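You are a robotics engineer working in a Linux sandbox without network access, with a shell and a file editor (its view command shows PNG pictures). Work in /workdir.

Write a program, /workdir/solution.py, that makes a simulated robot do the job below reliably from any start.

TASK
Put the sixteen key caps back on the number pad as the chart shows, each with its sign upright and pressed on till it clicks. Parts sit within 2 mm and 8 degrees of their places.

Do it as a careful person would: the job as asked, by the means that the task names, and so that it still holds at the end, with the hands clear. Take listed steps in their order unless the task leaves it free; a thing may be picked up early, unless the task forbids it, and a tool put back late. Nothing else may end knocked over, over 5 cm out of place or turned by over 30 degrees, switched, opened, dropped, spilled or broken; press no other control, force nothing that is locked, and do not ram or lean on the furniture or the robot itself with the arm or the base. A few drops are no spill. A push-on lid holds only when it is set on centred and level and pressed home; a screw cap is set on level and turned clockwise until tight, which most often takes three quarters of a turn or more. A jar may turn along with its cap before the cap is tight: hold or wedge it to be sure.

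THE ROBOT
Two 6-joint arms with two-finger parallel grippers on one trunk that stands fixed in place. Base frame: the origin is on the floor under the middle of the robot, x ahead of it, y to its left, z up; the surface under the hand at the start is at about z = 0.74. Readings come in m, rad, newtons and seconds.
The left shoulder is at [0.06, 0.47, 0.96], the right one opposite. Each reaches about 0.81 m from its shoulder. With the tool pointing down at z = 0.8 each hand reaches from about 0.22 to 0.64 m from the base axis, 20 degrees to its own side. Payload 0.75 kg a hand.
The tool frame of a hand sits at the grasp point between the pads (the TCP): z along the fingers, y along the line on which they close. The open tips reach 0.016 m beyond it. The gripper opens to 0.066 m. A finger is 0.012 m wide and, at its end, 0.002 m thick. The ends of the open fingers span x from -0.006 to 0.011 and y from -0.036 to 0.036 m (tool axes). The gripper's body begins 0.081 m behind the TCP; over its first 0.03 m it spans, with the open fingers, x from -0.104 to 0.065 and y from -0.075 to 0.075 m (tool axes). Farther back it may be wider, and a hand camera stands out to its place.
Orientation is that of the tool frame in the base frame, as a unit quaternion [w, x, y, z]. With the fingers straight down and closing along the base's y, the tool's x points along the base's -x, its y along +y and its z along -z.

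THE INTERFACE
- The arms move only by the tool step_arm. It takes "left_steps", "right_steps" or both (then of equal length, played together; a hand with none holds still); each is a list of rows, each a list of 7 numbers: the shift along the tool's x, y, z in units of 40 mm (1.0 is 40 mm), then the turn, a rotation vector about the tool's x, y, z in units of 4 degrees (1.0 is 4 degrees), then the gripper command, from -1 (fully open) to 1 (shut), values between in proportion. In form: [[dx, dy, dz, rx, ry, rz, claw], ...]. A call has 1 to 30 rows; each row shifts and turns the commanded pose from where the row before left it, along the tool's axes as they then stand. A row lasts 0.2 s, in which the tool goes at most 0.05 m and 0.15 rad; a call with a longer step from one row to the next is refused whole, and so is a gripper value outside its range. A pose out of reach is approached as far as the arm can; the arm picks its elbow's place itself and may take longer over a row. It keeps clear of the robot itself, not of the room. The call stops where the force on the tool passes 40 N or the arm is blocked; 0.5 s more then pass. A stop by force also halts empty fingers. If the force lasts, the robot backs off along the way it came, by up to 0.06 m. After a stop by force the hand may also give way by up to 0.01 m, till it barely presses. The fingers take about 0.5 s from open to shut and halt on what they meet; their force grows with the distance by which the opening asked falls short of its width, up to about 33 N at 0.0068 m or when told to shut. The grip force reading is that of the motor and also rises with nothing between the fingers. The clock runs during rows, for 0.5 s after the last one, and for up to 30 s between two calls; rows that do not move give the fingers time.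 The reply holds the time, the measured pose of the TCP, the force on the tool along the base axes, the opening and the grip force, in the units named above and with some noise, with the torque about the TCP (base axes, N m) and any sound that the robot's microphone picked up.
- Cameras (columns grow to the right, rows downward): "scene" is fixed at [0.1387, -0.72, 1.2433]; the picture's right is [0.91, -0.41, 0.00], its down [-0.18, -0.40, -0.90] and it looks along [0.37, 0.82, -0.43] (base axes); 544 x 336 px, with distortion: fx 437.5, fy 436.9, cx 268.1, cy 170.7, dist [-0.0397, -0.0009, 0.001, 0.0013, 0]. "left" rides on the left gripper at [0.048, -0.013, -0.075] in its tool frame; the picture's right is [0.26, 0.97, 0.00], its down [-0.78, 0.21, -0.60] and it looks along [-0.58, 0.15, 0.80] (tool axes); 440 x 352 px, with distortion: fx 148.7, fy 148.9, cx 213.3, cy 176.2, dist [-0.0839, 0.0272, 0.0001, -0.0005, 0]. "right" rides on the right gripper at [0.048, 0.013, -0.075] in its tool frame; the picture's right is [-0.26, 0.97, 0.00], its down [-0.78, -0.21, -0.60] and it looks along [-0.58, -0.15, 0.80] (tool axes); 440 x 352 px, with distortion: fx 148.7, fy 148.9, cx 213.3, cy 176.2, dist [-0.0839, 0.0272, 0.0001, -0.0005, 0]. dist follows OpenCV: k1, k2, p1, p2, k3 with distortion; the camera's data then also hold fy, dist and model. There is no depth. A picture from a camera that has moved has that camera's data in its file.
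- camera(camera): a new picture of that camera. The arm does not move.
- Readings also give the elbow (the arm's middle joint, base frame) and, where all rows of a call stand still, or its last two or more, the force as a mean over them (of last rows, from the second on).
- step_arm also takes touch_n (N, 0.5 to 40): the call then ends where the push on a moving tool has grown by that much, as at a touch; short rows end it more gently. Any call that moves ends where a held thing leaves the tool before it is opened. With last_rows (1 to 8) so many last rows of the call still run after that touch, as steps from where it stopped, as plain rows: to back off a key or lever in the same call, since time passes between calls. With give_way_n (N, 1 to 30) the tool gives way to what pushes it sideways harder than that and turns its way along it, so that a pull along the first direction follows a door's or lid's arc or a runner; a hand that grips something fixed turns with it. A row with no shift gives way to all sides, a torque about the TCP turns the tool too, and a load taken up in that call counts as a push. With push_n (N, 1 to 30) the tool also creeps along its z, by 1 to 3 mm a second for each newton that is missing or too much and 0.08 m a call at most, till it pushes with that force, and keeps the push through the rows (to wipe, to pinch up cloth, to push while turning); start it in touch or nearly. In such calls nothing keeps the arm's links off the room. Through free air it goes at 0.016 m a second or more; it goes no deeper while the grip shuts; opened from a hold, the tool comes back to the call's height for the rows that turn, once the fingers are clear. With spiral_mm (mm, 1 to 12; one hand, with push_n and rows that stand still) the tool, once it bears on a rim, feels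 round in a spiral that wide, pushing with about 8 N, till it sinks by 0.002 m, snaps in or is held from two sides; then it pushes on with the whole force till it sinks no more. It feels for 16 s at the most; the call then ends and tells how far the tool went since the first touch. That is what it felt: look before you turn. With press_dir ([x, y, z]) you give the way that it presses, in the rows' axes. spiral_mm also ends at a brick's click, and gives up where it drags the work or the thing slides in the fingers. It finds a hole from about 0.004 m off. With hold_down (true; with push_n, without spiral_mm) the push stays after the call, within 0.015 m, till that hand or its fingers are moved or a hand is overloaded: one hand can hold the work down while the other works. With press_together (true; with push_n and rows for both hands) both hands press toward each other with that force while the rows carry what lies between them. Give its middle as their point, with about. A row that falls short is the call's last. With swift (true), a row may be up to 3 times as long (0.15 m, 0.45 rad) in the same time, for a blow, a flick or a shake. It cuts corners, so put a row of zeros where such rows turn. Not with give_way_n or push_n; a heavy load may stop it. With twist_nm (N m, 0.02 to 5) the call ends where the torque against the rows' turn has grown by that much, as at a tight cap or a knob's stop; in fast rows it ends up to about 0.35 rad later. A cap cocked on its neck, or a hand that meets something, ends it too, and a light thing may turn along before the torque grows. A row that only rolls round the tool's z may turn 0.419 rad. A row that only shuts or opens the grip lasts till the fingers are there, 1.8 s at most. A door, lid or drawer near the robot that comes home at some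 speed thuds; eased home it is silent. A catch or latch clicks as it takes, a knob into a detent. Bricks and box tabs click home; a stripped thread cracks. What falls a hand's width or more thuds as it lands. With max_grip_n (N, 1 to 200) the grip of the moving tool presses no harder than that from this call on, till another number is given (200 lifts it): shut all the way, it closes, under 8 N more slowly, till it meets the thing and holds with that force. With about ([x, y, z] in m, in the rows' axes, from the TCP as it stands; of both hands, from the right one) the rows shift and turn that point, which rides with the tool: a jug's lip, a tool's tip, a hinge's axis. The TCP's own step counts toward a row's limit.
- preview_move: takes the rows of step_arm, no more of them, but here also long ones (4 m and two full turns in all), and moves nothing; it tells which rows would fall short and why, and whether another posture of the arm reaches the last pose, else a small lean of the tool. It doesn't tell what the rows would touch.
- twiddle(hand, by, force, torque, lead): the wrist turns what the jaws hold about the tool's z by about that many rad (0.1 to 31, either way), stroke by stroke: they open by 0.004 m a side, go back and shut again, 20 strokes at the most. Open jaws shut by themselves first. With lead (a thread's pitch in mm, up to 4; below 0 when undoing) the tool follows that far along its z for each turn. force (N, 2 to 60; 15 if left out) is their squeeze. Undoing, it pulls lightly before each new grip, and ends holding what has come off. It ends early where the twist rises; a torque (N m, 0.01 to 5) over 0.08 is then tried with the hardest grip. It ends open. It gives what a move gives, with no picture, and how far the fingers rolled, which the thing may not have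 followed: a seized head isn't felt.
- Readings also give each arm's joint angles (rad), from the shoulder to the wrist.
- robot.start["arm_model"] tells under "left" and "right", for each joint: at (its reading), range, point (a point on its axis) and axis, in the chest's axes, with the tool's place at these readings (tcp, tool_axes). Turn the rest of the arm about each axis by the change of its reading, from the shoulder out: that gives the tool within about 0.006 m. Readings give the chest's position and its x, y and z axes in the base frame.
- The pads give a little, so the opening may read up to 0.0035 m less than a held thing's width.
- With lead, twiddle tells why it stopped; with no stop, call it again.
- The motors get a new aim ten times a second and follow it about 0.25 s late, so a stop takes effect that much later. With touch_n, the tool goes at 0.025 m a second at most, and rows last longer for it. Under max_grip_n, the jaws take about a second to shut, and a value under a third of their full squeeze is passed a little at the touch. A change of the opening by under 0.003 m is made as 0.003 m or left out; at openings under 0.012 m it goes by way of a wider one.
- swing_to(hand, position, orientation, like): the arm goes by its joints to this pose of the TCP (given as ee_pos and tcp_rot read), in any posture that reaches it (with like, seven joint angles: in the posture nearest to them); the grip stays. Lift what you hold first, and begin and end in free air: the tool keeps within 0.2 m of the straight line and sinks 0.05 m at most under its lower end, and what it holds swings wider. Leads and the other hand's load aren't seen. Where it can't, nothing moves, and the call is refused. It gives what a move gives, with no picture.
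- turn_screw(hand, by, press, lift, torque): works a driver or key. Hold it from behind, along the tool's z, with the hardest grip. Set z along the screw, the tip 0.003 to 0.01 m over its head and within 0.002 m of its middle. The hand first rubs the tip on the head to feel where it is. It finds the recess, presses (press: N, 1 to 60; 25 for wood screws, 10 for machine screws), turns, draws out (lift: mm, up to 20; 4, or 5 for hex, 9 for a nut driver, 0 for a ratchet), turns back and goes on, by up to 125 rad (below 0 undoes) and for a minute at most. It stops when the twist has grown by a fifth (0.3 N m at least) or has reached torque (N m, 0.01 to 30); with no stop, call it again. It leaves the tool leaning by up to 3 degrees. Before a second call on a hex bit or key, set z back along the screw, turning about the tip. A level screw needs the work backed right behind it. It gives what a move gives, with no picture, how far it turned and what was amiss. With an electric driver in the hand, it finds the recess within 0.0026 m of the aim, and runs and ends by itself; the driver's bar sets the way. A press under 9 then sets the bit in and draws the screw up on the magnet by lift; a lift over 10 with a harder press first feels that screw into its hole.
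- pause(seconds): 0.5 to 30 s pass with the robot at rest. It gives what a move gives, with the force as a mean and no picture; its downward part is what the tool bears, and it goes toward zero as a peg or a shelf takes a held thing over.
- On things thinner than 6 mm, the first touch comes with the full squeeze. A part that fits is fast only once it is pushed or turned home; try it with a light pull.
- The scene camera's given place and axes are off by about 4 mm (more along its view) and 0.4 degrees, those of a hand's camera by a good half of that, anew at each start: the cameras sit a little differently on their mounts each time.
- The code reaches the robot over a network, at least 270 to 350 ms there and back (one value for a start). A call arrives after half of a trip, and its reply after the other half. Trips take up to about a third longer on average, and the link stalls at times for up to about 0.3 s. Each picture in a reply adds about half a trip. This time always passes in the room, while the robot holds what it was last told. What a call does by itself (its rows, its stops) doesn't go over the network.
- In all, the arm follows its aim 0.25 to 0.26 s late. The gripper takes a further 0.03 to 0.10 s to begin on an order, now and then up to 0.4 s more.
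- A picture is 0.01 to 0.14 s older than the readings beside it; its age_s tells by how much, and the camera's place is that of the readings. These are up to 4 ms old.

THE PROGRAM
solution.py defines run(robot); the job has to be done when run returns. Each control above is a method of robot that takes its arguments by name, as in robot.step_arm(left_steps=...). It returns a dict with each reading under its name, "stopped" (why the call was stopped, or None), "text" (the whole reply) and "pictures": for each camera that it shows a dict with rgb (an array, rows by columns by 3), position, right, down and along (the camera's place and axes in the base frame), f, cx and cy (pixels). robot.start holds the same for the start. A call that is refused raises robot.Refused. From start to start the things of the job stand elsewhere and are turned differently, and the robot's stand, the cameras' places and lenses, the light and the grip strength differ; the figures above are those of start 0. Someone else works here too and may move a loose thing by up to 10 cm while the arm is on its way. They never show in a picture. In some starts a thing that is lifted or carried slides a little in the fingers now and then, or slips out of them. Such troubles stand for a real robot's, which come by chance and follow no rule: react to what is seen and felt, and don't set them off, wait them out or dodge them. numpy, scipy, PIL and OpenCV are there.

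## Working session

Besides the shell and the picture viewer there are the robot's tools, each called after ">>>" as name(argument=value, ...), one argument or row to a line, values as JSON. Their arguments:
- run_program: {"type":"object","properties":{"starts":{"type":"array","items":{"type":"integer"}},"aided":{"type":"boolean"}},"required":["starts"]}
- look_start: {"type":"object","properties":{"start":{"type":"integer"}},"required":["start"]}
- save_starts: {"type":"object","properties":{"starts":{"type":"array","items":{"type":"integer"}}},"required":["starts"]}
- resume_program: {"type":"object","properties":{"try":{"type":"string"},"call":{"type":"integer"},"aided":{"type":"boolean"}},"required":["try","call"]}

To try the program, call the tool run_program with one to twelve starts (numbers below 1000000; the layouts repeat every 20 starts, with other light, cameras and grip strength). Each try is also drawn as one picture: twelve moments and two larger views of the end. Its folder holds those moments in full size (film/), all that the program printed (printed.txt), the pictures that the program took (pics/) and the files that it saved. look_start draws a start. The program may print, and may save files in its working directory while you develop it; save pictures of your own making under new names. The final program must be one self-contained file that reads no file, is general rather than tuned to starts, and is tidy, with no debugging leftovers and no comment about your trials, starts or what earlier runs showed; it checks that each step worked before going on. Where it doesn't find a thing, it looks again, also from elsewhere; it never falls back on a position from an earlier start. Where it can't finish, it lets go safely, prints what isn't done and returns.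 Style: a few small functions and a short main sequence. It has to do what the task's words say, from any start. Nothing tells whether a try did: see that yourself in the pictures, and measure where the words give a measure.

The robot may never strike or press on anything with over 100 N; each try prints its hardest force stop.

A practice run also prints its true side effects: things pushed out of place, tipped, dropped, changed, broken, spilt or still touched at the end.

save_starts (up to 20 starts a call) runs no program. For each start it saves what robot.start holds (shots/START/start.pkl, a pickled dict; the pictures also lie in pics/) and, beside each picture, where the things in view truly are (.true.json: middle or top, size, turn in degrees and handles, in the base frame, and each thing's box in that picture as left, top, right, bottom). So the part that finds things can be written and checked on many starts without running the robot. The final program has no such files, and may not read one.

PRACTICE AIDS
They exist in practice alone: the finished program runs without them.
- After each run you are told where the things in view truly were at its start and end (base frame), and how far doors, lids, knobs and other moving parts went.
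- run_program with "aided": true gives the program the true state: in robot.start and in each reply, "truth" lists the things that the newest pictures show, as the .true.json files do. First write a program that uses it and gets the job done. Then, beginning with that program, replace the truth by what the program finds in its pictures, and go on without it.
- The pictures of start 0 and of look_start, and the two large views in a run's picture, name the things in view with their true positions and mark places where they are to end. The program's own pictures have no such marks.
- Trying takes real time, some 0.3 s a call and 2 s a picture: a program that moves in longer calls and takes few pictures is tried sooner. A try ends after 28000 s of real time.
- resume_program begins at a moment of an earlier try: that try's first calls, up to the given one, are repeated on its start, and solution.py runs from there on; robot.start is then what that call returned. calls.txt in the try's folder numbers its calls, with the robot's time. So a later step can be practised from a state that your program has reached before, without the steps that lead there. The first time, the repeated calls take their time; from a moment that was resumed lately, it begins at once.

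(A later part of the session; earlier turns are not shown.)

```bash
cd /workdir; for s in 3 4 5 7 8; do echo "== $s"; grep -E "DROP|TROUBLE|examine|stray|home|REPLY|REFUSED|harder" runs/026_start$s/notes.txt | cut -c1-220 | head -90; done
```

```text
== 3
[23] DROP / at=[-54.88  49.58  44.  ] speed=71.28
[23] TROUBLE / dropped on purpose
[36] examine / centre=[-74.6   31.25] at=[-37.18  61.23   5.28] tilt=9.92 rating=69.11
[44] examine / centre=[-37.18  61.23] at=[-37.56  61.12   5.21] tilt=4.8 rating=80.58
[92] DROP * at=[ 25.59 -42.2   44.99] speed=17.83
[92] TROUBLE * dropped on purpose
[104] examine * centre=[ 30.34 -34.72] at=[ 22.76 -84.76   4.94] tilt=5.49 rating=60.98
[112] examine * centre=[ 22.76 -84.76] at=[ 23.15 -84.39   5.13] tilt=3.85 rating=90.11
[216] DROP 9 at=[-27.6   50.16  44.  ] speed=14.03
[216] TROUBLE 9 dropped on purpose
[229] examine 9 centre=[-30.58  49.71] at=[-24.86  54.86   5.19] tilt=2.0 rating=98.79
[306] DROP 5 at=[-46.98  18.08  44.29] speed=44.28
[306] TROUBLE 5 dropped on purpose
[318] examine 5 centre=[-28.8   16.36] at=[-99.51  19.73   5.32] tilt=2.03 rating=86.5
[326] examine 5 centre=[-99.51  19.73] at=[-99.63  19.9    5.78] tilt=3.9 rating=105.87
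[473] DROP 0 at=[-26.9   58.06  44.  ] speed=13.98
[473] TROUBLE 0 dropped on purpose
[486] examine 0 centre=[-28.67  52.9 ] at=[-25.94  62.46   4.48] tilt=166.24 rating=222.5
[564] DROP Del at=[-72.44  30.26  44.  ] speed=16.66
[564] TROUBLE Del dropped on purpose
[577] examine Del centre=[-78.63  28.05] at=[-68.75  33.55   5.39] tilt=2.35 rating=95.38
[609] DROP Enter at=[ -1.59 -47.47  44.  ] speed=13.22
[609] TROUBLE Enter dropped on purpose
[621] examine Enter centre=[ -5.26 -46.12] at=[  3.44 -70.8    5.87] tilt=177.07 rating=196.93
[621] stray Enter arm=right hand=[ -6.7  -0.  -35. ] tip=[  3.44 -70.8    3.87] width=18.0 opening=32.0 room=2.76 spot=[ -85.  -170.    17.5] tilt=107.93
[642] examine Enter centre=[ -89.76 -170.  ] at=[-165.94 -273.84    2.  ] tilt=179.92 rating=-0.0
[650] examine Enter centre=[ -89.76 -170.  ] at=[-180.86 -269.71    2.01] tilt=0.03 rating=-0.02
[658] examine Enter centre=[0 0] at=[-115.76  -97.42    4.35] tilt=5.32 rating=0.09
[708] examine Enter centre=[ -40 -130] at=[-123.06 -229.12    4.35] tilt=7.69 rating=0.5
[717] examine Enter centre=[-40 130] at=[-128.4   234.43    4.86] tilt=17.96 rating=0.31
[726] examine Enter centre=[-130    0] at=[-199.78  -94.14    2.02] tilt=179.84 rating=0.21
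[734] examine Enter centre=[  70 -120] at=[-21.37 -11.05  34.81] tilt=0.05 rating=-0.02
[743] examine Enter centre=[ 70 120] at=[155.81  52.87   6.15] tilt=137.49 rating=16.99
[749] examine Enter centre=[155.81  52.87] at=[148.66  19.51   8.83] tilt=120.64 rating=26.95
[749] TROUBLE Enter no grip is free and in reach
[757] examine Enter centre=[144.36  19.59] at=[231.85 -45.23   2.02] tilt=0.18 rating=-7.03
[765] examine Enter centre=[144.36  19.59] at=[150.49   7.76   8.  ] tilt=117.56 rating=1.0
[774] examine Enter centre=[0 0] at=[-91.36 -98.6    5.01] tilt=179.89 rating=-0.0
[824] examine Enter centre=[ -40 -130] at=[-118.71 -237.19    4.15] tilt=172.92 rating=0.08
[833] examine Enter centre=[-40 130] at=[-126.01  232.05    4.35] tilt=171.55 rating=0.36
[842] examine Enter centre=[-130    0] at=[-196.74  -98.24    2.  ] tilt=179.87 rating=0.03
[850] examine Enter centre=[  70 -120] at=[-24.31 -18.23  34.69] tilt=162.46 rating=-0.0
[859] examine Enter centre=[ 70 120] at=[156.2   51.79   5.59] tilt=137.48 rating=17.42
[865] examine Enter centre=[156.2   51.79] at=[148.71  21.97   9.57] tilt=117.59 rating=29.81
[865] TROUBLE Enter no grip is free and in reach
[873] examine Enter centre=[144.28  22.01] at=[157.38   4.18   5.27] tilt=24.45 rating=-7.4
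[881] examine Enter centre=[144.28  22.01] at=[152.84   6.99   5.04] tilt=136.13 rating=1.29
[890] examine Enter centre=[0 0] at=[-111.61  -96.28    4.96] tilt=172.31 rating=0.82
[940] examine Enter centre=[ -40 -130] at=[-125.47 -224.64    3.82] tilt=4.9 rating=0.09
[949] examine Enter centre=[-40 130] at=[-127.31  235.83    2.44] tilt=178.65 rating=0.27
[958] examine Enter centre=[-130    0] at=[-202.13  -95.87    2.02] tilt=179.87 rating=0.06
[966] examine Enter centre=[  70 -120] at=[ -14.36 -224.37    5.01] tilt=179.96 rating=-0.03
[975] examine Enter centre=[ 70 120] at=[137.96 152.26   8.84] tilt=107.37 rating=16.67
[983] examine Enter centre=[137.96 152.26] at=[159.43  86.51   5.52] tilt=139.78 rating=63.88
[983] TROUBLE Enter no grip is free and in reach
[989] examine Enter centre=[156.21  86.33] at=[159.56   5.76   4.86] tilt=124.75 rating=96.01
[994] examine Enter centre=[159.56   5.76] at=[152.24  40.78   7.75] tilt=104.68 rating=19.29
[1001] examine Enter centre=[156.21  86.33] at=[159.66 -10.36   3.73] tilt=126.11 rating=85.94
[1008] examine Enter centre=[159.66 -10.36] at=[152.64  34.94   8.57] tilt=75.8 rating=13.55
[1016] examine Enter centre=[0 0] at=[-91.69 -98.07   5.01] tilt=179.94 rating=-0.02
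[1066] examine Enter centre=[ -40 -130] at=[-125.25 -228.18    4.82] tilt=14.98 rating=0.17
[1075] examine Enter centre=[-40 130] at=[-125.03  227.27    4.83] tilt=171.67 rating=1.16
[1084] examine Enter centre=[-130    0] at=[-224.22  -94.97    2.01] tilt=179.98 rating=-0.01
[1092] examine Enter centre=[  70 -120] at=[ -24.76 -218.58    5.01] tilt=0.02 rating=-0.01
[1101] examine Enter centre=[ 70 120] at=[155.58  53.22   6.31] tilt=135.21 rating=17.04
[1107] examine Enter centre=[155.58  53.22] at=[149.75  22.99   8.48] tilt=117.88 rating=30.49
[1107] TROUBLE Enter no grip is free and in reach
[1115] examine Enter centre=[145.33  23.06] at=[152.83   7.56   5.65] tilt=137.62 rating=2.08
[1123] examine Enter centre=[145.33  23.06] at=[230.58 -38.54   5.78] tilt=98.73 rating=-8.24
[1132] examine Enter centre=[0 0] at=[-92.36 -94.03   4.97] tilt=179.51 rating=0.69
[1182] examine Enter centre=[ -40 -130] at=[-128.55 -222.96    3.36] tilt=168.96 rating=-0.0
[1191] examine Enter centre=[-40 130] at=[-126.01  233.13    4.53] tilt=7.11 rating=0.99
[1200] examine Enter centre=[-130    0] at=[-200.    -95.06    2.  ] tilt=179.98 rating=0.26
[1208] examine Enter centre=[  70 -120] at=[ -20.53 -212.68    5.02] tilt=179.87 rating=-0.03
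[1217] examine Enter centre=[ 70 120] at=[154.48  51.21   7.66] tilt=135.78 rating=15.75
[1223] examine Enter centre=[154.48  51.21] at=[149.16  21.03   8.55] tilt=117.59 rating=31.44
[1223] TROUBLE Enter no grip is free and in reach
[1231] examine Enter centre=[144.73  21.12] at=[157.9    5.38   4.51] tilt=21.46 rating=-4.99
[1239] examine Enter centre=[144.73  21.12] at=[152.69   1.87   5.55] tilt=137.25 rating=-4.18
[1248] examine Enter centre=[0 0] at=[-115.08  -96.63    4.82] tilt=170.58 rating=-0.0
[1298] examine Enter centre=[ -40 -130] at=[-121.89 -228.63    4.61] tilt=10.85 rating=0.22
[1307] examine Enter centre=[-40 130] at=[-124.22  233.18    4.66] tilt=165.63 rating=0.26
[1316] examine Enter centre=[-130    0] at=[-197.53  -97.14    2.02] tilt=179.88 rating=0.72
[1324] examine Enter centre=[  70 -120] at=[ -17.2  -213.24    5.01] tilt=179.96 rating=-0.02
[1333] examine Enter centre=[ 70 120] at=[138.24 151.78   8.8 ] tilt=106.84 rating=19.14
[1341] examine Enter centre=[138.24 151.78] at=[159.95  96.58   4.87] tilt=137.26 rating=54.59
[1341] TROUBLE Enter no grip is free and in reach
[1349] examine Enter centre=[156.55  96.58] at=[158.22   2.63   4.54] tilt=155.18 rating=77.98
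[1354] examine Enter centre=[158.22   2.63] at=[152.24  35.68   8.31] tilt=105.0 rating=19.24
[1363] examine Enter centre=[156.55  96.58] at=[159.85   2.56   2.56] tilt=13.59 rating=84.39
== 4
[74] DROP - at=[16.18 -4.9  44.  ] speed=68.72
[74] TROUBLE - dropped on purpose
[86] examine - centre=[ 33.68 -30.11] at=[ -62.57 -127.06   14.78] tilt=64.68 rating=0.0
[94] examine - centre=[ 33.68 -30.11] at=[ -61.11 -128.68   11.14] tilt=105.23 rating=0.0
[102] examine - centre=[0 0] at=[-117.67 -100.94    4.62] tilt=160.39 rating=-0.0
[152] examine - centre=[ -40 -130] at=[-117.79  -19.32    3.91] tilt=168.64 rating=-0.0
[161] examine - centre=[-40 130] at=[-120.46  225.79    3.91] tilt=163.11 rating=-0.0
[170] examine - centre=[-130    0] at=[-223.44  -97.73    2.  ] tilt=179.99 rating=-0.01
[178] examine - centre=[  70 -120] at=[ -3.4  -16.29  26.33] tilt=122.12 rating=0.32
[187] examine - centre=[ 70 120] at=[132.76 147.21  11.06] tilt=105.62 rating=12.1
[195] examine - centre=[132.76 147.21] at=[138.4  145.96   7.96] tilt=100.45 rating=-3.6
[204] examine - centre=[90  0] at=[ 2.16  9.06 28.04] tilt=7.72 rating=25.59
[212] examine - centre=[2.16 9.06] at=[ 0.05  9.5  25.46] tilt=9.21 rating=16.25
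[220] examine - centre=[   0 -230] at=[ -82.54 -328.2     2.  ] tilt=0.02 rating=-0.01
[229] examine - centre=[  0 230] at=[-73.96 323.24   2.06] tilt=0.33 rating=2.39
[238] examine - centre=[-140 -160] at=[-243.59 -258.61    2.  ] tilt=0.01 rating=-0.0
[247] examine - centre=[-140  160] at=[-236.98  258.02    2.  ] tilt=179.97 rating=-0.01
[247] TROUBLE - its cap is nowhere to be seen
[256] examine - centre=[ 33.68 -30.11] at=[ -62.57 -127.06   14.78] tilt=64.68 rating=0.0
[264] examine - centre=[ 33.68 -30.11] at=[ -62.57 -127.06   14.78] tilt=64.68 rating=0.0
[272] examine - centre=[0 0] at=[-80.07 -95.04  14.77] tilt=104.11 rating=0.0
[322] examine - centre=[ -40 -130] at=[-121.74 -223.16    4.86] tilt=156.97 rating=-0.0
[331] examine - centre=[-40 130] at=[-121.71  226.63    4.18] tilt=3.81 rating=-0.0
[340] examine - centre=[-130    0] at=[-230.78 -102.59    2.01] tilt=0.03 rating=-0.01
[348] examine - centre=[  70 -120] at=[  -9.21 -213.95   14.07] tilt=95.86 rating=0.32
[357] examine - centre=[ 70 120] at=[132.68 147.29  11.1 ] tilt=110.56 rating=12.22
[365] examine - centre=[132.68 147.29] at=[138.87 145.61   8.01] tilt=100.5 rating=-4.01
[374] examine - centre=[90  0] at=[ 2.14  8.79 28.08] tilt=6.21 rating=23.25
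[382] examine - centre=[2.14 8.79] at=[ 0.06  9.54 25.6 ] tilt=9.79 rating=16.01
[390] examine - centre=[   0 -230] at=[ -70.3  -126.54   12.22] tilt=63.21 rating=-0.0
[399] examine - centre=[  0 230] at=[-62.18 328.76   2.02] tilt=0.13 rating=3.47
[408] examine - centre=[-140 -160] at=[-226.11 -255.76    2.  ] tilt=179.98 rating=-0.01
[417] examine - centre=[-140  160] at=[-233.82  262.98    2.  ] tilt=179.98 rating=-0.01
[417] TROUBLE - its cap is nowhere to be seen
[426] examine - centre=[ 33.68 -30.11] at=[ -61.11 -128.68   11.14] tilt=105.23 rating=0.0
[434] examine - centre=[ 33.68 -30.11] at=[ -61.11 -128.68   11.14] tilt=105.23 rating=0.0
[442] examine - centre=[0 0] at=[-83.66 -93.17  11.99] tilt=68.67 rating=0.0
[492] examine - centre=[ -40 -130] at=[-121.3  -225.79    4.6 ] tilt=9.35 rating=0.05
[501] examine - centre=[-40 130] at=[-121.    224.1     4.71] tilt=154.82 rating=0.03
[510] examine - centre=[-130    0] at=[-214.24  -97.47    2.  ] tilt=0.03 rating=-0.01
[518] examine - centre=[  70 -120] at=[  0.2  -21.4   26.02] tilt=49.62 rating=0.1
[527] examine - centre=[ 70 120] at=[132.68 146.39  11.01] tilt=113.3 rating=12.89
[535] examine - centre=[132.68 146.39] at=[138.72 145.65   8.13] tilt=101.02 rating=-2.44
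[544] examine - centre=[90  0] at=[ 2.24  8.97 28.06] tilt=8.53 rating=23.58
[552] examine - centre=[2.24 8.97] at=[-0.51  9.47 26.89] tilt=6.87 rating=17.11
[560] examine - centre=[   0 -230] at=[ -85.56 -324.41    2.  ] tilt=179.99 rating=-0.01
[569] examine - centre=[  0 230] at=[-64.44 323.59   2.02] tilt=179.9 rating=3.0
[578] examine - centre=[-140 -160] at=[-233.39 -261.17    2.  ] tilt=179.98 rating=-0.01
[587] examine - centre=[-140  160] at=[-233.82  262.98    2.  ] tilt=179.98 rating=-0.01
[587] TROUBLE - its cap is nowhere to be seen
[596] examine - centre=[ 33.68 -30.11] at=[ -62.57 -127.06   14.78] tilt=64.68 rating=0.0
[604] examine - centre=[ 33.68 -30.11] at=[ -54.85 -127.76   10.19] tilt=34.32 rating=0.0
[612] examine - centre=[0 0] at=[-84.98 -94.61  11.33] tilt=112.09 rating=-0.0
[662] examine - centre=[ -40 -130] at=[-133.39 -231.17    2.  ] tilt=179.98 rating=-0.01
[671] examine - centre=[-40 130] at=[-121.44  228.48    4.31] tilt=164.46 rating=-0.0
[680] examine - centre=[-130    0] at=[-219.51  -90.61    2.  ] tilt=0.03 rating=-0.01
[688] examine - centre=[  70 -120] at=[ -10.79 -214.51   12.27] tilt=79.58 rating=0.52
[697] examine - centre=[ 70 120] at=[132.87 146.81  10.9 ] tilt=103.66 rating=13.27
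[705] examine - centre=[132.87 146.81] at=[138.43 143.41   8.09] tilt=100.74 rating=-2.52
[714] examine - centre=[90  0] at=[ 2.37  9.03 28.08] tilt=8.2 rating=25.23
[722] examine - centre=[2.37 9.03] at=[-0.12  9.57 25.51] tilt=6.76 rating=18.57
[730] examine - centre=[   0 -230] at=[ -86.83 -332.01    2.01] tilt=0.05 rating=-0.01
[739] examine - centre=[  0 230] at=[-70.83 326.46   2.08] tilt=0.36 rating=3.08
[748] examine - centre=[-140 -160] at=[-236.66 -253.85    2.01] tilt=179.97 rating=-0.01
[757] examine - centre=[-140  160] at=[-230.18  265.64    2.  ] tilt=179.99 rating=-0.0
[757] TROUBLE - its cap is nowhere to be seen
[766] examine - centre=[ 33.68 -30.11] at=[ -56.82 -123.5    14.37] tilt=127.23 rating=0.0
[774] examine - centre=[ 33.68 -30.11] at=[ -62.57 -127.06   14.78] tilt=64.68 rating=0.0
[782] examine - centre=[0 0] at=[-85.89 -94.61  11.58] tilt=99.56 rating=-0.0
[832] examine - centre=[ -40 -130] at=[-121.7  -224.25    3.97] tilt=166.96 rating=-0.0
[841] examine - centre=[-40 130] at=[-121.91  226.88    4.82] tilt=161.54 rating=-0.0
[850] examine - centre=[-130    0] at=[-216.83 -102.01    2.01] tilt=0.05 rating=-0.01
[858] examine - centre=[  70 -120] at=[ -10.23 -213.56   12.58] tilt=69.79 rating=0.55
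[867] examine - centre=[ 70 120] at=[132.08 147.23  11.1 ] tilt=110.82 rating=13.7
[875] examine - centre=[132.08 147.23] at=[138.29 145.53   8.18] tilt=102.42 rating=-1.16
[884] examine - centre=[90  0] at=[ 1.24  9.44 26.96] tilt=9.21 rating=24.49
[892] examine - centre=[1.24 9.44] at=[-0.3   9.56 25.74] tilt=6.98 rating=17.69
[900] examine - centre=[   0 -230] at=[ -74.51 -130.07   13.83] tilt=114.15 rating=-0.0
[909] examine - centre=[  0 230] at=[-68.89 325.09   1.99] tilt=179.92 rating=2.92
[918] examine - centre=[-140 -160] at=[-229.55 -253.87    2.01] tilt=179.96 rating=-0.01
[927] examine - centre=[-140  160] at=[-236.98  258.02    2.  ] tilt=179.97 rating=-0.01
[927] TROUBLE - its cap is nowhere to be seen
[936] examine - centre=[ 33.68 -30.11] at=[ -61.11 -128.68   11.14] tilt=105.23 rating=0.0
[944] examine - centre=[ 33.68 -30.11] at=[ -60.07 -125.1    12.77] tilt=139.22 rating=0.0
[952] examine - centre=[0 0] at=[-84.96 -94.91  11.24] tilt=154.32 rating=0.0
[1002] examine - centre=[ -40 -130] at=[-117.11  -20.28    4.63] tilt=164.1 rating=-0.0
[1011] examine - centre=[-40 130] at=[-121.23  228.56    4.03] tilt=164.71 rating=-0.0
[1020] examine - centre=[-130    0] at=[-216.11  -95.76    2.  ] tilt=179.98 rating=-0.01
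[1028] examine - centre=[  70 -120] at=[  -9.36 -212.54   13.35] tilt=74.1 rating=0.31
[1037] examine - centre=[ 70 120] at=[138.37 145.35   6.21] tilt=169.62 rating=13.23
== 5
[27] DROP / at=[-62.82  43.31  44.  ] speed=68.21
[27] TROUBLE / dropped on purpose
[40] examine / centre=[-82.86  26.59] at=[-44.51  59.61   5.16] tilt=7.17 rating=72.87
[48] examine / centre=[-44.51  59.61] at=[-44.74  59.52   5.01] tilt=1.17 rating=80.08
[94] DROP * at=[ 24.52 -54.33  44.25] speed=79.17
[94] TROUBLE * dropped on purpose
[106] examine * centre=[ 28.29 -24.71] at=[ 18.65 -74.03   4.99] tilt=0.26 rating=57.96
[114] examine * centre=[ 18.65 -74.03] at=[ 18.59 -74.52   5.08] tilt=0.48 rating=82.76
[155] harder
[157] TROUBLE - the cap does not click onto its stem
[173] DROP - at=[-10.37  -7.89  44.  ] speed=64.87
[173] TROUBLE - dropped on purpose
[185] examine - centre=[ 15.8  -13.79] at=[ -8.73 -27.29  17.  ] tilt=0.1 rating=10.53
[193] examine - centre=[ 15.8  -13.79] at=[-10.41 -27.65  17.05] tilt=0.16 rating=10.47
[201] examine - centre=[0 0] at=[-83.66 -93.17  11.99] tilt=68.67 rating=0.0
[251] examine - centre=[ -40 -130] at=[-117.86 -220.89    4.96] tilt=157.12 rating=0.72
[260] examine - centre=[-40 130] at=[-121.79  223.72    4.72] tilt=14.12 rating=-0.0
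[269] examine - centre=[-130    0] at=[-28.51   2.79  26.48] tilt=76.03 rating=24.97
[277] examine - centre=[-28.51   2.79] at=[-28.79   2.53  23.61] tilt=28.81 rating=20.01
[277] stray - arm=left hand=[-111.12   15.    -35.  ] tip=[-29.87  -0.27  21.61] width=18.03 opening=32.03 room=2.84 spot=[-85.    25.     7.99] tilt=21.8
[326] harder
[407] DROP 9 at=[-12.1   -0.32  44.  ] speed=64.79
[407] TROUBLE 9 dropped on purpose
[419] examine 9 centre=[14.57 -6.1 ] at=[-37.52   3.06  24.84] tilt=142.2 rating=18.61
[427] examine 9 centre=[-37.52   3.06] at=[-35.92   2.93  22.  ] tilt=127.92 rating=34.35
[427] stray 9 arm=right hand=[ 74.82  -0.   -35.  ] tip=[-35.92   2.93  23.7 ] width=18.0 opening=32.0 room=3.32 spot=[ -35.  -170.    10.2] tilt=53.05
[438] TROUBLE 9 the fingers do not hold the cap
[487] DROP 4 at=[ 37.94 -71.4   44.  ] speed=14.54
[487] TROUBLE 4 dropped on purpose
[499] examine 4 centre=[ 37.41 -66.59] at=[ 40.75 -76.52   4.93] tilt=179.74 rating=107.73
[532] DROP 5 at=[-74.47 129.15  44.  ] speed=9.42
[532] TROUBLE 5 dropped on purpose
[544] examine 5 centre=[-73.69 126.13] at=[-72.06 116.     5.32] tilt=177.91 rating=132.68
[544] stray 5 arm=right hand=[ 92.4  -0.  -35. ] tip=[-72.06 116.     3.32] width=18.0 opening=32.0 room=2.51 spot=[ -35.   -130.      8.27] tilt=104.52
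[574] examine 5 centre=[ -35.   -125.16] at=[ -31.87 -131.61    8.83] tilt=98.3 rating=74.21
[574] stray 5 arm=right hand=[-91.48  -0.   -25.  ] tip=[ -31.87 -131.61    6.83] width=18.0 opening=32.0 room=4.48 spot=[-85.    25.     9.12] tilt=33.32
[681] DROP + at=[-41.04 -13.07  44.  ] speed=8.43
[681] TROUBLE + dropped on purpose
[693] examine + centre=[-35.34 -13.21] at=[-61.35 -10.28  18.77] tilt=101.2 rating=46.05
[693] stray + arm=right hand=[ 11.59  15.   -35.  ] tip=[-61.35 -10.28  16.77] width=10.0 opening=24.0 room=4.56 spot=[  -0.   -170.      9.15] tilt=90.0
[714] examine + centre=[  -0.04 -175.  ] at=[ -89.04 -274.13    2.01] tilt=179.99 rating=-0.03
[722] examine + centre=[  -0.04 -175.  ] at=[-80.88 -71.76  14.79] tilt=103.54 rating=0.06
[730] examine + centre=[0 0] at=[-93.21 -95.67  10.59] tilt=139.09 rating=0.84
[780] examine + centre=[ -40 -130] at=[-122.11 -222.38    4.13] tilt=173.04 rating=0.89
[789] examine + centre=[-40 130] at=[-124.79  226.91    4.34] tilt=13.71 rating=0.13
[798] examine + centre=[-130    0] at=[-61.2   -2.96  17.84] tilt=95.45 rating=97.61
[806] examine + centre=[-61.2   -2.96] at=[-60.79  -1.98  14.34] tilt=34.24 rating=85.75
[806] stray + arm=right hand=[  0.34  -0.   -35.  ] tip=[-60.79  -1.98  12.34] width=18.0 opening=32.0 room=5.68 spot=[-85.     0.     5.08] tilt=0.24
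[850] DROP 1 at=[-25.19  11.22  44.03] speed=47.95
[850] TROUBLE 1 dropped on purpose
[862] examine 1 centre=[-22.01  29.5 ] at=[-35.42  -2.51  24.52] tilt=45.23 rating=38.95
[870] examine 1 centre=[-35.42  -2.51] at=[-35.4   -2.4   24.75] tilt=46.94 rating=51.44
[870] stray 1 arm=right hand=[ 52.06 -15.   -35.  ] tip=[-35.4   -2.4   22.75] width=18.0 opening=32.0 room=3.37 spot=[-85.    25.     9.78] tilt=42.73
[939] DROP 2 at=[-13.93 -14.07  44.08] speed=68.0
[939] TROUBLE 2 dropped on purpose
[951] examine 2 centre=[-22.45  12.24] at=[  8.78 -90.49   4.89] tilt=176.22 rating=103.55
[959] examine 2 centre=[  8.78 -90.49] at=[  9.25 -90.47   5.17] tilt=0.83 rating=116.41
[1018] DROP 0 at=[-23.26  73.31  44.  ] speed=62.11
[1018] TROUBLE 0 dropped on purpose
[1031] examine 0 centre=[-31.93  48.17] at=[-18.42  89.6    4.83] tilt=2.17 rating=184.25
[1040] examine 0 centre=[-18.42  89.6 ] at=[-18.75  89.18   5.18] tilt=1.08 rating=231.19
[1110] DROP Enter at=[  2.89 -49.34  44.  ] speed=8.99
[1110] TROUBLE Enter dropped on purpose
[1122] examine Enter centre=[  0.12 -47.7 ] at=[  5.04 -58.34   5.77] tilt=172.11 rating=219.71
[1122] stray Enter arm=right hand=[ 79.88   0.   -35.  ] tip=[  5.04 -58.34   3.77] width=37.05 opening=51.05 room=3.36 spot=[ -85.  -130.     8.3] tilt=97.18
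[1147] examine Enter centre=[ -85.   -134.96] at=[ -81.67 -126.86    8.67] tilt=99.48 rating=131.13
[1147] stray Enter arm=right hand=[ 89.41   0.   -35.  ] tip=[ -81.67 -126.86    6.67] width=37.05 opening=51.05 room=9.69 spot=[ -85.   -130.      8.28] tilt=24.48
== 7
[74] DROP - at=[ 3.91  5.03 44.  ] speed=43.2
[74] TROUBLE - dropped on purpose
[86] examine - centre=[ 14.41 -12.28] at=[-11.35 -28.34  17.47] tilt=0.01 rating=2.56
[94] examine - centre=[ 14.41 -12.28] at=[-11.2  -27.38  17.3 ] tilt=0.02 rating=4.55
[102] examine - centre=[0 0] at=[-13.11  19.01  28.11] tilt=74.98 rating=39.97
[102] stray - arm=left hand=[-67.53  15.   -25.  ] tip=[-13.11  19.01  26.11] width=18.05 opening=32.05 room=2.86 spot=[-85.    75.     7.16] tilt=7.64
[114] REPLY step_arm None stopped in row 3 (left hand): the held thing left the tool; the commanded pose is now the measured one
[114] TROUBLE - stopped in row 3 (left hand): the held thing left the tool; the commanded pose is now the measured one
[129] examine - centre=[-15.96  24.67] at=[-10.95  18.21  25.99] tilt=28.3 rating=52.96
[129] stray - arm=left hand=[-85.45   0.   -35.  ] tip=[-10.95  18.21  23.99] width=18.0 opening=32.0 room=4.95 spot=[-85.    50.     5.04] tilt=0.26
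[225] DROP 8 at=[-25.47  15.95  44.  ] speed=14.09
[225] TROUBLE 8 dropped on purpose
[237] examine 8 centre=[-18.88  14.63] at=[-30.43  19.73  23.64] tilt=52.39 rating=69.69
[237] stray 8 arm=right hand=[  3.9  -0.  -35. ] tip=[-30.43  19.73  21.64] width=18.0 opening=32.0 room=4.38 spot=[-85.    25.    10.15] tilt=51.37
[341] DROP 5 at=[-11.75  10.95  44.07] speed=37.69
[341] TROUBLE 5 dropped on purpose
[353] examine 5 centre=[4.89 4.66] at=[-21.69  17.51  23.4 ] tilt=66.0 rating=62.2
[353] stray 5 arm=left hand=[-91.11  -0.   -35.  ] tip=[-21.75  14.51  27.9 ] width=18.0 opening=32.0 room=1.66 spot=[-85.  75.   6.] tilt=0.01
[474] DROP 1 at=[-35.13 -30.73  44.25] speed=63.96
[474] TROUBLE 1 dropped on purpose
[486] examine 1 centre=[-21.61  -7.55] at=[-36.39 -90.51   5.05] tilt=0.27 rating=56.21
[494] examine 1 centre=[-36.39 -90.51] at=[-36.29 -89.93   5.1 ] tilt=0.68 rating=111.57
[527] DROP 2 at=[-13.71 -22.35  44.  ] speed=48.94
[527] TROUBLE 2 dropped on purpose
[539] examine 2 centre=[-12.37  -3.25] at=[  9.28 -94.58   5.77] tilt=6.56 rating=117.85
[547] examine 2 centre=[  9.28 -94.58] at=[  9.26 -94.38   5.41] tilt=1.87 rating=114.74
[573] harder
[575] TROUBLE 2 the cap does not click onto its stem
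[610] DROP 3 at=[-29.89 -26.45  44.  ] speed=54.64
[610] TROUBLE 3 dropped on purpose
[622] examine 3 centre=[-15.61 -11.21] at=[ -3.05 -72.63   5.46] tilt=2.94 rating=76.61
[630] examine 3 centre=[ -3.05 -72.63] at=[ -3.01 -72.59   5.4 ] tilt=2.51 rating=115.01
[672] DROP 0 at=[-35.14  35.55  44.  ] speed=37.87
[672] TROUBLE 0 dropped on purpose
[685] examine 0 centre=[-40.64  23.05] at=[-41.85  92.3    5.58] tilt=175.06 rating=153.8
[694] examine 0 centre=[-41.85  92.3 ] at=[-40.7   89.72   5.4 ] tilt=173.34 rating=275.89
[694] stray 0 arm=right hand=[ 25.04  -0.   -35.  ] tip=[-40.7   89.72   3.4 ] width=37.05 opening=51.05 room=6.41 spot=[ -85.   -170.      8.58] tilt=111.66
[722] examine 0 centre=[ -89.65 -170.  ] at=[ -81.22 -170.75    7.49] tilt=76.28 rating=136.07
[722] stray 0 arm=right hand=[-178.36   -0.    -35.  ] tip=[ -81.22 -170.75    5.49] width=37.05 opening=51.05 room=8.51 spot=[-85.    25.     6.87] tilt=1.22
[746] examine 0 centre=[-84.89  25.  ] at=[-86.26  26.5    5.41] tilt=177.07 rating=264.31
[746] stray 0 arm=right hand=[ -0.48   0.   -35.  ] tip=[-86.26  26.5    3.41] width=37.05 opening=51.05 room=6.42 spot=[ -85.   -170.      8.44] tilt=107.93
[774] examine 0 centre=[ -89.76 -170.  ] at=[ -79.87 -170.74    6.96] tilt=100.39 rating=144.01
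[774] stray 0 arm=right hand=[  0.57   0.   -35.  ] tip=[ -79.87 -170.74    4.96] width=37.05 opening=51.05 room=7.97 spot=[ -85.   -170.      8.38] tilt=25.39
[848] DROP Enter at=[  6.99 -53.83  44.  ] speed=41.14
[848] TROUBLE Enter dropped on purpose
[860] examine Enter centre=[ -3.91 -41.83] at=[ 19.32 -61.71   6.09] tilt=3.89 rating=199.8
[868] examine Enter centre=[ 19.32 -61.71] at=[ 19.97 -61.5    5.24] tilt=0.86 rating=214.52
== 8
[59] DROP * at=[ 33.47 -18.29  44.08] speed=50.34
[59] TROUBLE * dropped on purpose
[71] examine * centre=[41.07  1.11] at=[  9.87 -57.66   8.3 ] tilt=105.82 rating=33.08
[79] examine * centre=[  9.87 -57.66] at=[  9.32 -57.29   8.22] tilt=98.45 rating=54.78
[79] stray * arm=right hand=[-58.63  15.   -25.  ] tip=[  9.32 -57.29   6.22] width=18.03 opening=32.03 room=3.65 spot=[-85.    25.     9.14] tilt=33.46
[100] TROUBLE * the fingers do not hold the cap
[157] harder
[159] TROUBLE - the cap does not click onto its stem
[161] REPLY step_arm None stopped in row 3 (right hand): the held thing left the tool; the commanded pose is now the measured one
[172] examine - centre=[-14.73  -6.53] at=[ 37.54 -28.31  27.01] tilt=5.4 rating=36.75
[180] examine - centre=[ 37.54 -28.31] at=[ 37.85 -28.88  26.8 ] tilt=2.68 rating=58.12
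[182] REPLY swing_to None stopped (right hand): the held thing left the tool; the commanded pose is now the measured one
[182] TROUBLE - stopped (right hand): the held thing left the tool; the commanded pose is now the measured one
[191] examine - centre=[ 37.65 -28.77] at=[ 37.81 -28.94  27.82] tilt=3.12 rating=55.92
[199] home - clicked=True
[211] DROP 7 at=[ 6.28 -1.31 44.23] speed=35.34
[211] TROUBLE 7 dropped on purpose
[223] examine 7 centre=[14.49 10.19] at=[ 7.57 -9.91 23.71] tilt=48.66 rating=57.86
[223] stray 7 arm=right hand=[ -0.03  -0.   -35.  ] tip=[ 7.57 -9.91 25.41] width=18.0 opening=32.0 room=2.32 spot=[-85.    25.    10.02] tilt=47.65
[502] DROP 0 at=[-35.91  27.45  44.  ] speed=0
[502] TROUBLE 0 dropped on purpose
[515] examine 0 centre=[-36.98  28.83] at=[-41.98  51.26  13.48] tilt=27.02 rating=148.38
[515] stray 0 arm=left hand=[-86.21  -0.   -35.  ] tip=[-41.98  51.26  11.48] width=18.0 opening=32.0 room=5.17 spot=[-85.    50.     5.01] tilt=0.02
```

```bash
cd /workdir/my; cat ex.py rep.py t28.py multi.py t26.py; python ex.py ../runs/026_start3 | sed -n 1,30p
```

```text
from rep import *
import glob
def cases(run):
    """examine cases of a run: key, info, views, truths (of caps not accounted for)"""
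    V=views(run); out=[]; n=0
    for e in load(run):
        n+=e[0] in('camera','step_arm','swing_to','pause')
        if e[0]=='examined' and e[2]['n']:
            vs=[v for v in V if v.call<=n][-e[2]['n']:]
            T={}
            for v in vs:
                for t in v.truth:
                    p=np.array(t['centre'])*1000-(520,-50,748)+(-0.5,-0.5,0)
                    if any(norm(c.mean(0)-p)<4 for c,_ in e[2]['known']) or any(norm(middle(seat(k))-p)<3 for k in e[2]['mounted']): continue
                    T[tuple(np.round(p/3))]=(p,t['tilt'],t['yaw'])
            out.append((run.split('/')[-1],n,e[1],e[2],vs,list(T.values())))
    return out
def tilt(p): return round(np.degrees(np.arccos(np.clip(p[2,2],-1,1))))
if __name__=='__main__':
    for run in sys.argv[1:]:
        for name,n,key,I,vs,T in cases(run):
            print(name,n,key,np.round(I['centre']),np.round(middle(I['pose'])),tilt(I['pose']),[(np.round(p).tolist(),t) for p,t,y in T])
import sys; sys.path.insert(0,'/workdir/my')
from dev import *
for _f in ('vis','stray','arm','job','spy'): exec(open(f'/workdir/my/{_f}.py').read())
def note(*w,quiet=False,**v):
    if not quiet and w[0]!='go': print(*w,*(f'{k}={np.round(x, 2) if not isinstance(x, (str, type(None), bool)) else x}' for k,x in v.items()))
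def unpack(r):
    r=dict(r); r['pictures']={c:{**p,'rgb':cv2.imdecode(p['rgb'],1)} for c,p in r['pictures'].items()}; return r
class Fake:
    def __init__(s,start): s.start=unpack(start)
def load(path): return pickle.load(open(path+'/log.pkl','rb'))
def views(path):
    out=[]; n=0
    for e in load(path):
        n+=e[0] in('camera','step_arm','swing_to','pause')
        if e[0]=='camera': pic=e[2]
        if e[0]=='view':
            v=View(unpack(pic)['pictures'][e[1]]); I=e[2]; v.place=I['place']; v.side=e[1]; v.info=I; v.call=n; v.truth=pic.get('truth',[])
            cam=I['camera'] if 'camera' in I else inv(I['tool']); v.camera=cam
            for hull, side in itertools.product(GRIPPER, (1, -1)): v.paint(v.hidden, moved(inv(cam), (hull + (0, I['opening'] / 2, 0)) * (1, side, 1)), 255, 3)
            out.append(v)
    return out
TRUE={'/':(.582,.093,-94),'*':(.520,-.192,-85),'-':(.452,.038,-77),'+':(.455,.092,-85),'7':(.454,-.2465,-81),'8':(.522,.143,-85),'9':(.521,.042,-93),'4':(.587,-.191,-100),'5':(.452,.145,-79),'6':(.517,-.247,-94),'1':(.457,-.194,-86),'2':(.523,-.142,-79),'3':(.453,-.141,-80),'0':(.5175,.096,-90),'Del':(.584,.043,-91),'Enter':(.586,-.142,-96)}
TRUE={k:np.array([x*1000-520,y*1000+50,a+90]) for k,(x,y,a) in TRUE.items()}
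def who(at):
    k=min(TRUE,key=lambda k:np.hypot(*(TRUE[k][:2]-at[:2]))); return k if np.hypot(*(TRUE[k][:2]-at[:2]))<9 else None
from ex import *
from multiprocessing import Pool
import os
def old():
    for run,a,b,centre,key in [('015_start9',177,186,(0,0),'9'),('015_start16',291,300,(0,0),'1'),('015_start18',110,119,(0,0),'7'),('015_start15',236,245,(70,-60),'6'),('014_start8',270,282,(30,-40),'6'),('014_start6',76,84,(-80,20),'-')]:
        V=[v for v in views('../runs/'+run) if a<=v.call<=b][:4]
        T=[(np.array(t['centre'])*1000-(520.5,-49.5,748),t) for v in V for t in v.truth]
        flat={tuple(np.round(p[:2]/4)):(p,t) for p,t in T if t['tilt']<3 and p[2]<7}
        known=[(moved(yawed(t['yaw']+90,(p[0],p[1],10)),cap_block((1,1) if t['size'][0]==t['size'][1] else (1,2) if t['size'][0]>t['size'][1] else (2,1))),CAP) for p,t in flat.values()]
        yield run,a,key,dict(centre=centre,mounted=V[0].info['mounted'],known=known),V,[(p,t['tilt'],t['yaw']) for p,t in T if t['tilt']>3 or p[2]>25.6]
C=[]
for r in sys.argv[2:]:
    C+=list(old()) if r=='old' else cases('../runs/'+r)
exec(sys.argv[1])
def one(i):
    name,n,key,I,vs,T=C[i]; t0=time.time()
    F=Fitter(vs,pad_blocks(I['mounted'])+I['known'],key); pose,r=F.search(I['centre'],I.get('reach',100)); m=middle(pose)
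    near=[t for t in T if norm(t[0]-m)<12]
    alt=next((round(r-q) for q,P in F.all if abs(tilt(P)-tilt(pose))>25),99)
    if near:
        p,t,_=min(near,key=lambda t:norm(t[0]-m)); s='hit d=%s dt=%d (true %d z%d) margin %d'%(np.round(m-p,1),tilt(pose)-t,t,p[2],alt)
        if norm(m-p)>2.5 or abs(tilt(pose)-t)>14: s+='  <<<<'
    else: s='none %s tilt %d; strays %s'%(np.round(m),tilt(pose),[(np.round(p).tolist(),t) for p,t,_ in T if norm(p[:2]-I['centre'],np.inf)<I.get('reach',100)])
    return '%s %d %s r=%.0f %s %.0fs'%(name[-7:],n,key,r,s,time.time()-t0)
cv2.setNumThreads(1)
with Pool(2) as P:
    for s in P.imap(one,range(len(C))): print(s,flush=True)
from rep import *
# multi.py size zoom cols RUN:call[:x,y,z] ...
size,zoom,cols=int(sys.argv[1]),float(sys.argv[2]),int(sys.argv[3]); ims=[]; cache={}
for a in sys.argv[4:]:
    p=a.split(':'); run='../runs/'+p[0]
    if run not in cache: cache[run]=views(run)
    v=min(cache[run],key=lambda v:abs(v.call-int(p[1])))
    c=v.pixels(moved(inv(v.camera),[(0,0,16)]) if len(p)<3 else moved(inv(v.place),[eval(p[2])]))[0]
    im=cv2.resize(cv2.getRectSubPix(v.rgb,(size,size),tuple(map(float,c))),None,fx=zoom,fy=zoom,interpolation=cv2.INTER_CUBIC)
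    cv2.putText(im,'%s %d'%(p[0][-2:],v.call),(4,16),0,.6,(255,255,0),2); ims.append(im)
sheet(ims,cols)
from rep import *
L=[e for e in load('../runs/'+sys.argv[1]) if e[0] in('camera','step_arm','swing_to','pause')]
side=sys.argv[4] if len(sys.argv)>4 else 'right'
prev=None
for i in range(int(sys.argv[2]),int(sys.argv[3])+1):
    n,a,r=L[i-1]
    if n=='camera': print(i,'camera'); continue
    q=np.array(r[side+'_joint angles'])[[0,1,3,4,5,6]]*1000; p=np.array(r[side+'_ee_pos'])*1000
    rows=np.array(a.get(side+'_steps',[[0]*7]))
    print(i,n,len(rows),'shift',np.round(rows[:,:3].sum(0)*40,1),'claw %.2f'%rows[-1,6],a.get('max_grip_n'),'t %.2f'%(r['time']-(prev[2] if prev else 0)),'dp',None if prev is None else np.round(p-prev[0],1),'dq',None if prev is None else np.round(q-prev[1]),'open',r[side+'_opening'],'F',r[side+'_contact_force'],r['stopped'] or '')
    prev=(p,q,r['time'])
026_start3 36 / [-75.  31.] [-37.  61.   5.] 10 [([-38.0, 62.0, 5.0], 0)]
026_start3 44 / [-37.  61.] [-38.  61.   5.] 5 [([-38.0, 62.0, 5.0], 0)]
026_start3 104 * [ 30. -35.] [ 23. -85.   5.] 5 [([22.0, -86.0, 5.0], 0)]
026_start3 112 * [ 23. -85.] [ 23. -84.   5.] 4 [([22.0, -86.0, 5.0], 0)]
026_start3 229 9 [-31.  50.] [-25.  55.   5.] 2 [([-26.0, 54.0, 5.0], 0)]
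026_start3 318 5 [-29.  16.] [-100.   20.    5.] 2 [([-100.0, 20.0, 5.0], 0)]
026_start3 326 5 [-100.   20.] [-100.   20.    6.] 4 [([-100.0, 20.0, 5.0], 0)]
026_start3 486 0 [-29.  53.] [-26.  62.   4.] 166 [([-26.0, 64.0, 5.0], 0)]
026_start3 577 Del [-79.  28.] [-69.  34.   5.] 2 [([-68.0, 34.0, 5.0], 0)]
026_start3 621 Enter [ -5. -46.] [  3. -71.   6.] 177 [([4.0, -70.0, 5.0], 180)]
026_start3 642 Enter [ -90. -170.] [-166. -274.    2.] 180 [([-82.0, -168.0, 17.0], 99)]
026_start3 650 Enter [ -90. -170.] [-181. -270.    2.] 0 [([-82.0, -168.0, 17.0], 99)]
026_start3 658 Enter [0 0] [-116.  -97.    4.] 5 [([-82.0, -168.0, 17.0], 99)]
026_start3 708 Enter [ -40 -130] [-123. -229.    4.] 8 [([-82.0, -168.0, 17.0], 99)]
026_start3 717 Enter [-40 130] [-128.  234.    5.] 18 [([-82.0, -168.0, 17.0], 99)]
026_start3 726 Enter [-130    0] [-200.  -94.    2.] 180 [([-82.0, -168.0, 17.0], 99)]
026_start3 734 Enter [  70 -120] [-21. -11.  35.] 0 [([-82.0, -168.0, 17.0], 99)]
026_start3 743 Enter [ 70 120] [156.  53.   6.] 137 [([-82.0, -168.0, 17.0], 99)]
026_start3 749 Enter [156.  53.] [149.  20.   9.] 121 [([-82.0, -168.0, 17.0], 99)]
026_start3 757 Enter [144.  20.] [232. -45.   2.] 0 [([-82.0, -168.0, 17.0], 99)]
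026_start3 765 Enter [144.  20.] [150.   8.   8.] 118 [([-82.0, -168.0, 17.0], 99)]
026_start3 774 Enter [0 0] [-91. -99.   5.] 180 [([-82.0, -168.0, 17.0], 99)]
026_start3 824 Enter [ -40 -130] [-119. -237.    4.] 173 [([-82.0, -168.0, 17.0], 99)]
026_start3 833 Enter [-40 130] [-126.  232.    4.] 172 [([-82.0, -168.0, 17.0], 99)]
026_start3 842 Enter [-130    0] [-197.  -98.    2.] 180 [([-82.0, -168.0, 17.0], 99)]
026_start3 850 Enter [  70 -120] [-24. -18.  35.] 162 [([-82.0, -168.0, 17.0], 99)]
026_start3 859 Enter [ 70 120] [156.  52.   6.] 137 [([-82.0, -168.0, 17.0], 99)]
026_start3 865 Enter [156.  52.] [149.  22.  10.] 118 [([-82.0, -168.0, 17.0], 99)]
026_start3 873 Enter [144.  22.] [157.   4.   5.] 24 [([-82.0, -168.0, 17.0], 99)]
026_start3 881 Enter [144.  22.] [153.   7.   5.] 136 [([-82.0, -168.0, 17.0], 99)]
```

```bash
cd /workdir/my; grep -E "DROP|TROUBLE|examine|stray|home|REPLY|REFUSED|harder" ../runs/026_start3/notes.txt | cut -c1-200 | sed -n '90,200p'; echo; grep -E "DROP|TROUBLE|examine|stray|home|REPLY|REFUSED|harder" ../runs/026_start4/notes.txt | cut -c1-200 | sed -n '90,200p'
```

```text
[1363] examine Enter centre=[156.55  96.58] at=[159.85   2.56   2.56] tilt=13.59 rating=84.39
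[1368] examine Enter centre=[159.85   2.56] at=[158.59  55.5    5.6 ] tilt=137.7 rating=27.09
[1368] TROUBLE Enter no grip is free and in reach
[1373] examine Enter centre=[155.23  55.34] at=[149.09  -0.46   8.26] tilt=119.55 rating=49.55
[1380] examine Enter centre=[149.09  -0.46] at=[151.73  30.23   7.99] tilt=107.92 rating=14.4
[1385] examine Enter centre=[155.23  55.34] at=[149.17  -0.51   8.04] tilt=119.41 rating=48.63
[1392] examine Enter centre=[149.17  -0.51] at=[158.41  36.35   4.6 ] tilt=23.34 rating=16.03
[1400] examine Enter centre=[0 0] at=[-92.14 -93.86   5.  ] tilt=179.91 rating=0.68
[1450] examine Enter centre=[ -40 -130] at=[-127.27 -234.12    4.55] tilt=171.76 rating=-0.0
[1459] examine Enter centre=[-40 130] at=[-129.34  233.23    4.2 ] tilt=6.25 rating=0.32
[1468] examine Enter centre=[-130    0] at=[-198.73  -94.96    1.99] tilt=179.95 rating=0.78
[1476] examine Enter centre=[  70 -120] at=[ -21.54 -218.73    5.  ] tilt=179.97 rating=-0.01
[1485] examine Enter centre=[ 70 120] at=[131.9  152.25  16.88] tilt=105.96 rating=1.18
[1494] examine Enter centre=[90  0] at=[ 185.32 -119.84    2.02] tilt=0.23 rating=1.11
[1502] examine Enter centre=[   0 -230] at=[ -82.34 -169.6    17.39] tilt=99.59 rating=63.18
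[1510] examine Enter centre=[ -82.34 -169.6 ] at=[ -82.03 -169.63   17.08] tilt=99.87 rating=74.82
[1510] stray Enter arm=right hand=[  1.58  -0.   -35.  ] tip=[ -82.03 -169.63   15.08] width=18.0 opening=32.0 room=9.61 spot=[ -85.   -130.     12.33] tilt=24.87

[1037] examine - centre=[ 70 120] at=[138.37 145.35   6.21] tilt=169.62 rating=13.23
[1045] examine - centre=[138.37 145.35] at=[137.28 145.57   9.27] tilt=103.04 rating=-8.44
[1054] examine - centre=[90  0] at=[ 2.24  9.07 28.05] tilt=7.07 rating=26.36
[1062] examine - centre=[2.24 9.07] at=[-0.32  9.5  26.22] tilt=6.29 rating=20.28
[1062] stray - arm=right hand=[ 90.19   0.   -35.  ] tip=[-0.32  9.5  26.22] width=18.0 opening=32.0 room=3.13 spot=[-85.    25.     5.07] tilt=0.46
[1146] DROP 8 at=[12.19 10.25 44.  ] speed=30.57
[1146] TROUBLE 8 dropped on purpose
[1158] examine 8 centre=[25.78  7.48] at=[-0.05  9.17 27.78] tilt=1.76 rating=46.05
[1158] stray 8 arm=right hand=[ 89.96  -0.   -35.  ] tip=[-0.05  9.17 25.78] width=18.0 opening=32.0 room=2.7 spot=[-85.    25.     5.11] tilt=0.68
[1255] DROP 5 at=[-76.37 109.06  44.  ] speed=79.14
[1255] TROUBLE 5 dropped on purpose
[1267] examine 5 centre=[-84.61  76.56] at=[-70.71  91.14   5.29] tilt=2.13 rating=99.09
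[1298] DROP 6 at=[  -1.42 -110.09   44.24] speed=5.06
[1298] TROUBLE 6 dropped on purpose
[1310] examine 6 centre=[  -1.52 -106.7 ] at=[  -0.67 -113.      5.23] tilt=1.48 rating=110.3
[1429] DROP 3 at=[-25.84 -20.66  44.  ] speed=67.83
[1429] TROUBLE 3 dropped on purpose
[1441] examine 3 centre=[-10.49   0.73] at=[-24.63 -70.32   5.63] tilt=173.76 rating=65.52
[1449] examine 3 centre=[-24.63 -70.32] at=[-24.63 -69.91   5.26] tilt=177.96 rating=138.39
[1449] stray 3 arm=right hand=[ -4.29  -0.   -35.  ] tip=[-24.63 -69.91   3.26] width=18.0 opening=32.0 room=2.56 spot=[ -85.  -170.     8.4] tilt=107.04
[1476] examine 3 centre=[ -89.78 -170.  ] at=[ -82.52 -169.81    8.3 ] tilt=100.37 rating=75.13
[1476] stray 3 arm=right hand=[ -3.92  -0.   -35.  ] tip=[ -82.52 -169.81    6.3 ] width=18.0 opening=32.0 room=9.32 spot=[ -85.   -170.      8.37] tilt=25.38
[1509] TROUBLE 3 the fingers do not hold the cap
```

```bash
cd /workdir/my; python ex.py ../runs/026_start6 | sed -n 1,16p | cut -c1-200; python ex.py ../runs/026_start4 | sed -n 1,3p| cut -c1-200;  python ex.py ../runs/026_start5 | sed -n 5,12p| cut -c1-200; python ex.py ../runs/026_start7 | sed -n 1,4p| cut -c1-200; head -c 3000 ../runs/026_start6/notes.txt
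```

```text
Still running in the background as job /tmp/bash_jobs.1000/c0a8383172b2 (pid 5918).
```

```bash
cat /tmp/bash_jobs.1000/c0a8383172b2/stdout; free -m; ps aux --sort=-rss | head -4; ls -la /workdir/runs/026_start*/log.pkl; df -h /workdir | tail -1
```

```text
               total        used        free      shared  buff/cache   available
Mem:            3984        2387        1408          13         407        1597
Swap:              0           0           0
USER       PID %CPU %MEM    VSZ   RSS TTY      STAT START   TIME COMMAND
root         1  0.6  0.3  68660 14132 ?        S<Ll 08:07   3:26 /process_api --firecracker-init --addr 0.0.0.0:2024 --max-ws-buffer-size 32768 --block-local-connections --log-vsock-port 5002 --control-vsock-port 5001 --listen-vsock-port 2024 --tcp-readiness-only --auth-required
-rw-r--r-- 1 agent agent 122524419 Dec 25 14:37 /workdir/runs/026_start3/log.pkl
-rw-r--r-- 1 agent agent 128589932 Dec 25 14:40 /workdir/runs/026_start4/log.pkl
-rw-r--r-- 1 agent agent  67399562 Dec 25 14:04 /workdir/runs/026_start5/log.pkl
-rw-r--r-- 1 agent agent 341357617 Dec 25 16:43 /workdir/runs/026_start6/log.pkl
-rw-r--r-- 1 agent agent  48354907 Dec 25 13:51 /workdir/runs/026_start7/log.pkl
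-rw-r--r-- 1 agent agent  33242919 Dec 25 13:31 /workdir/runs/026_start8/log.pkl
/dev/vda        252G  4.3G   77G   6% /
```

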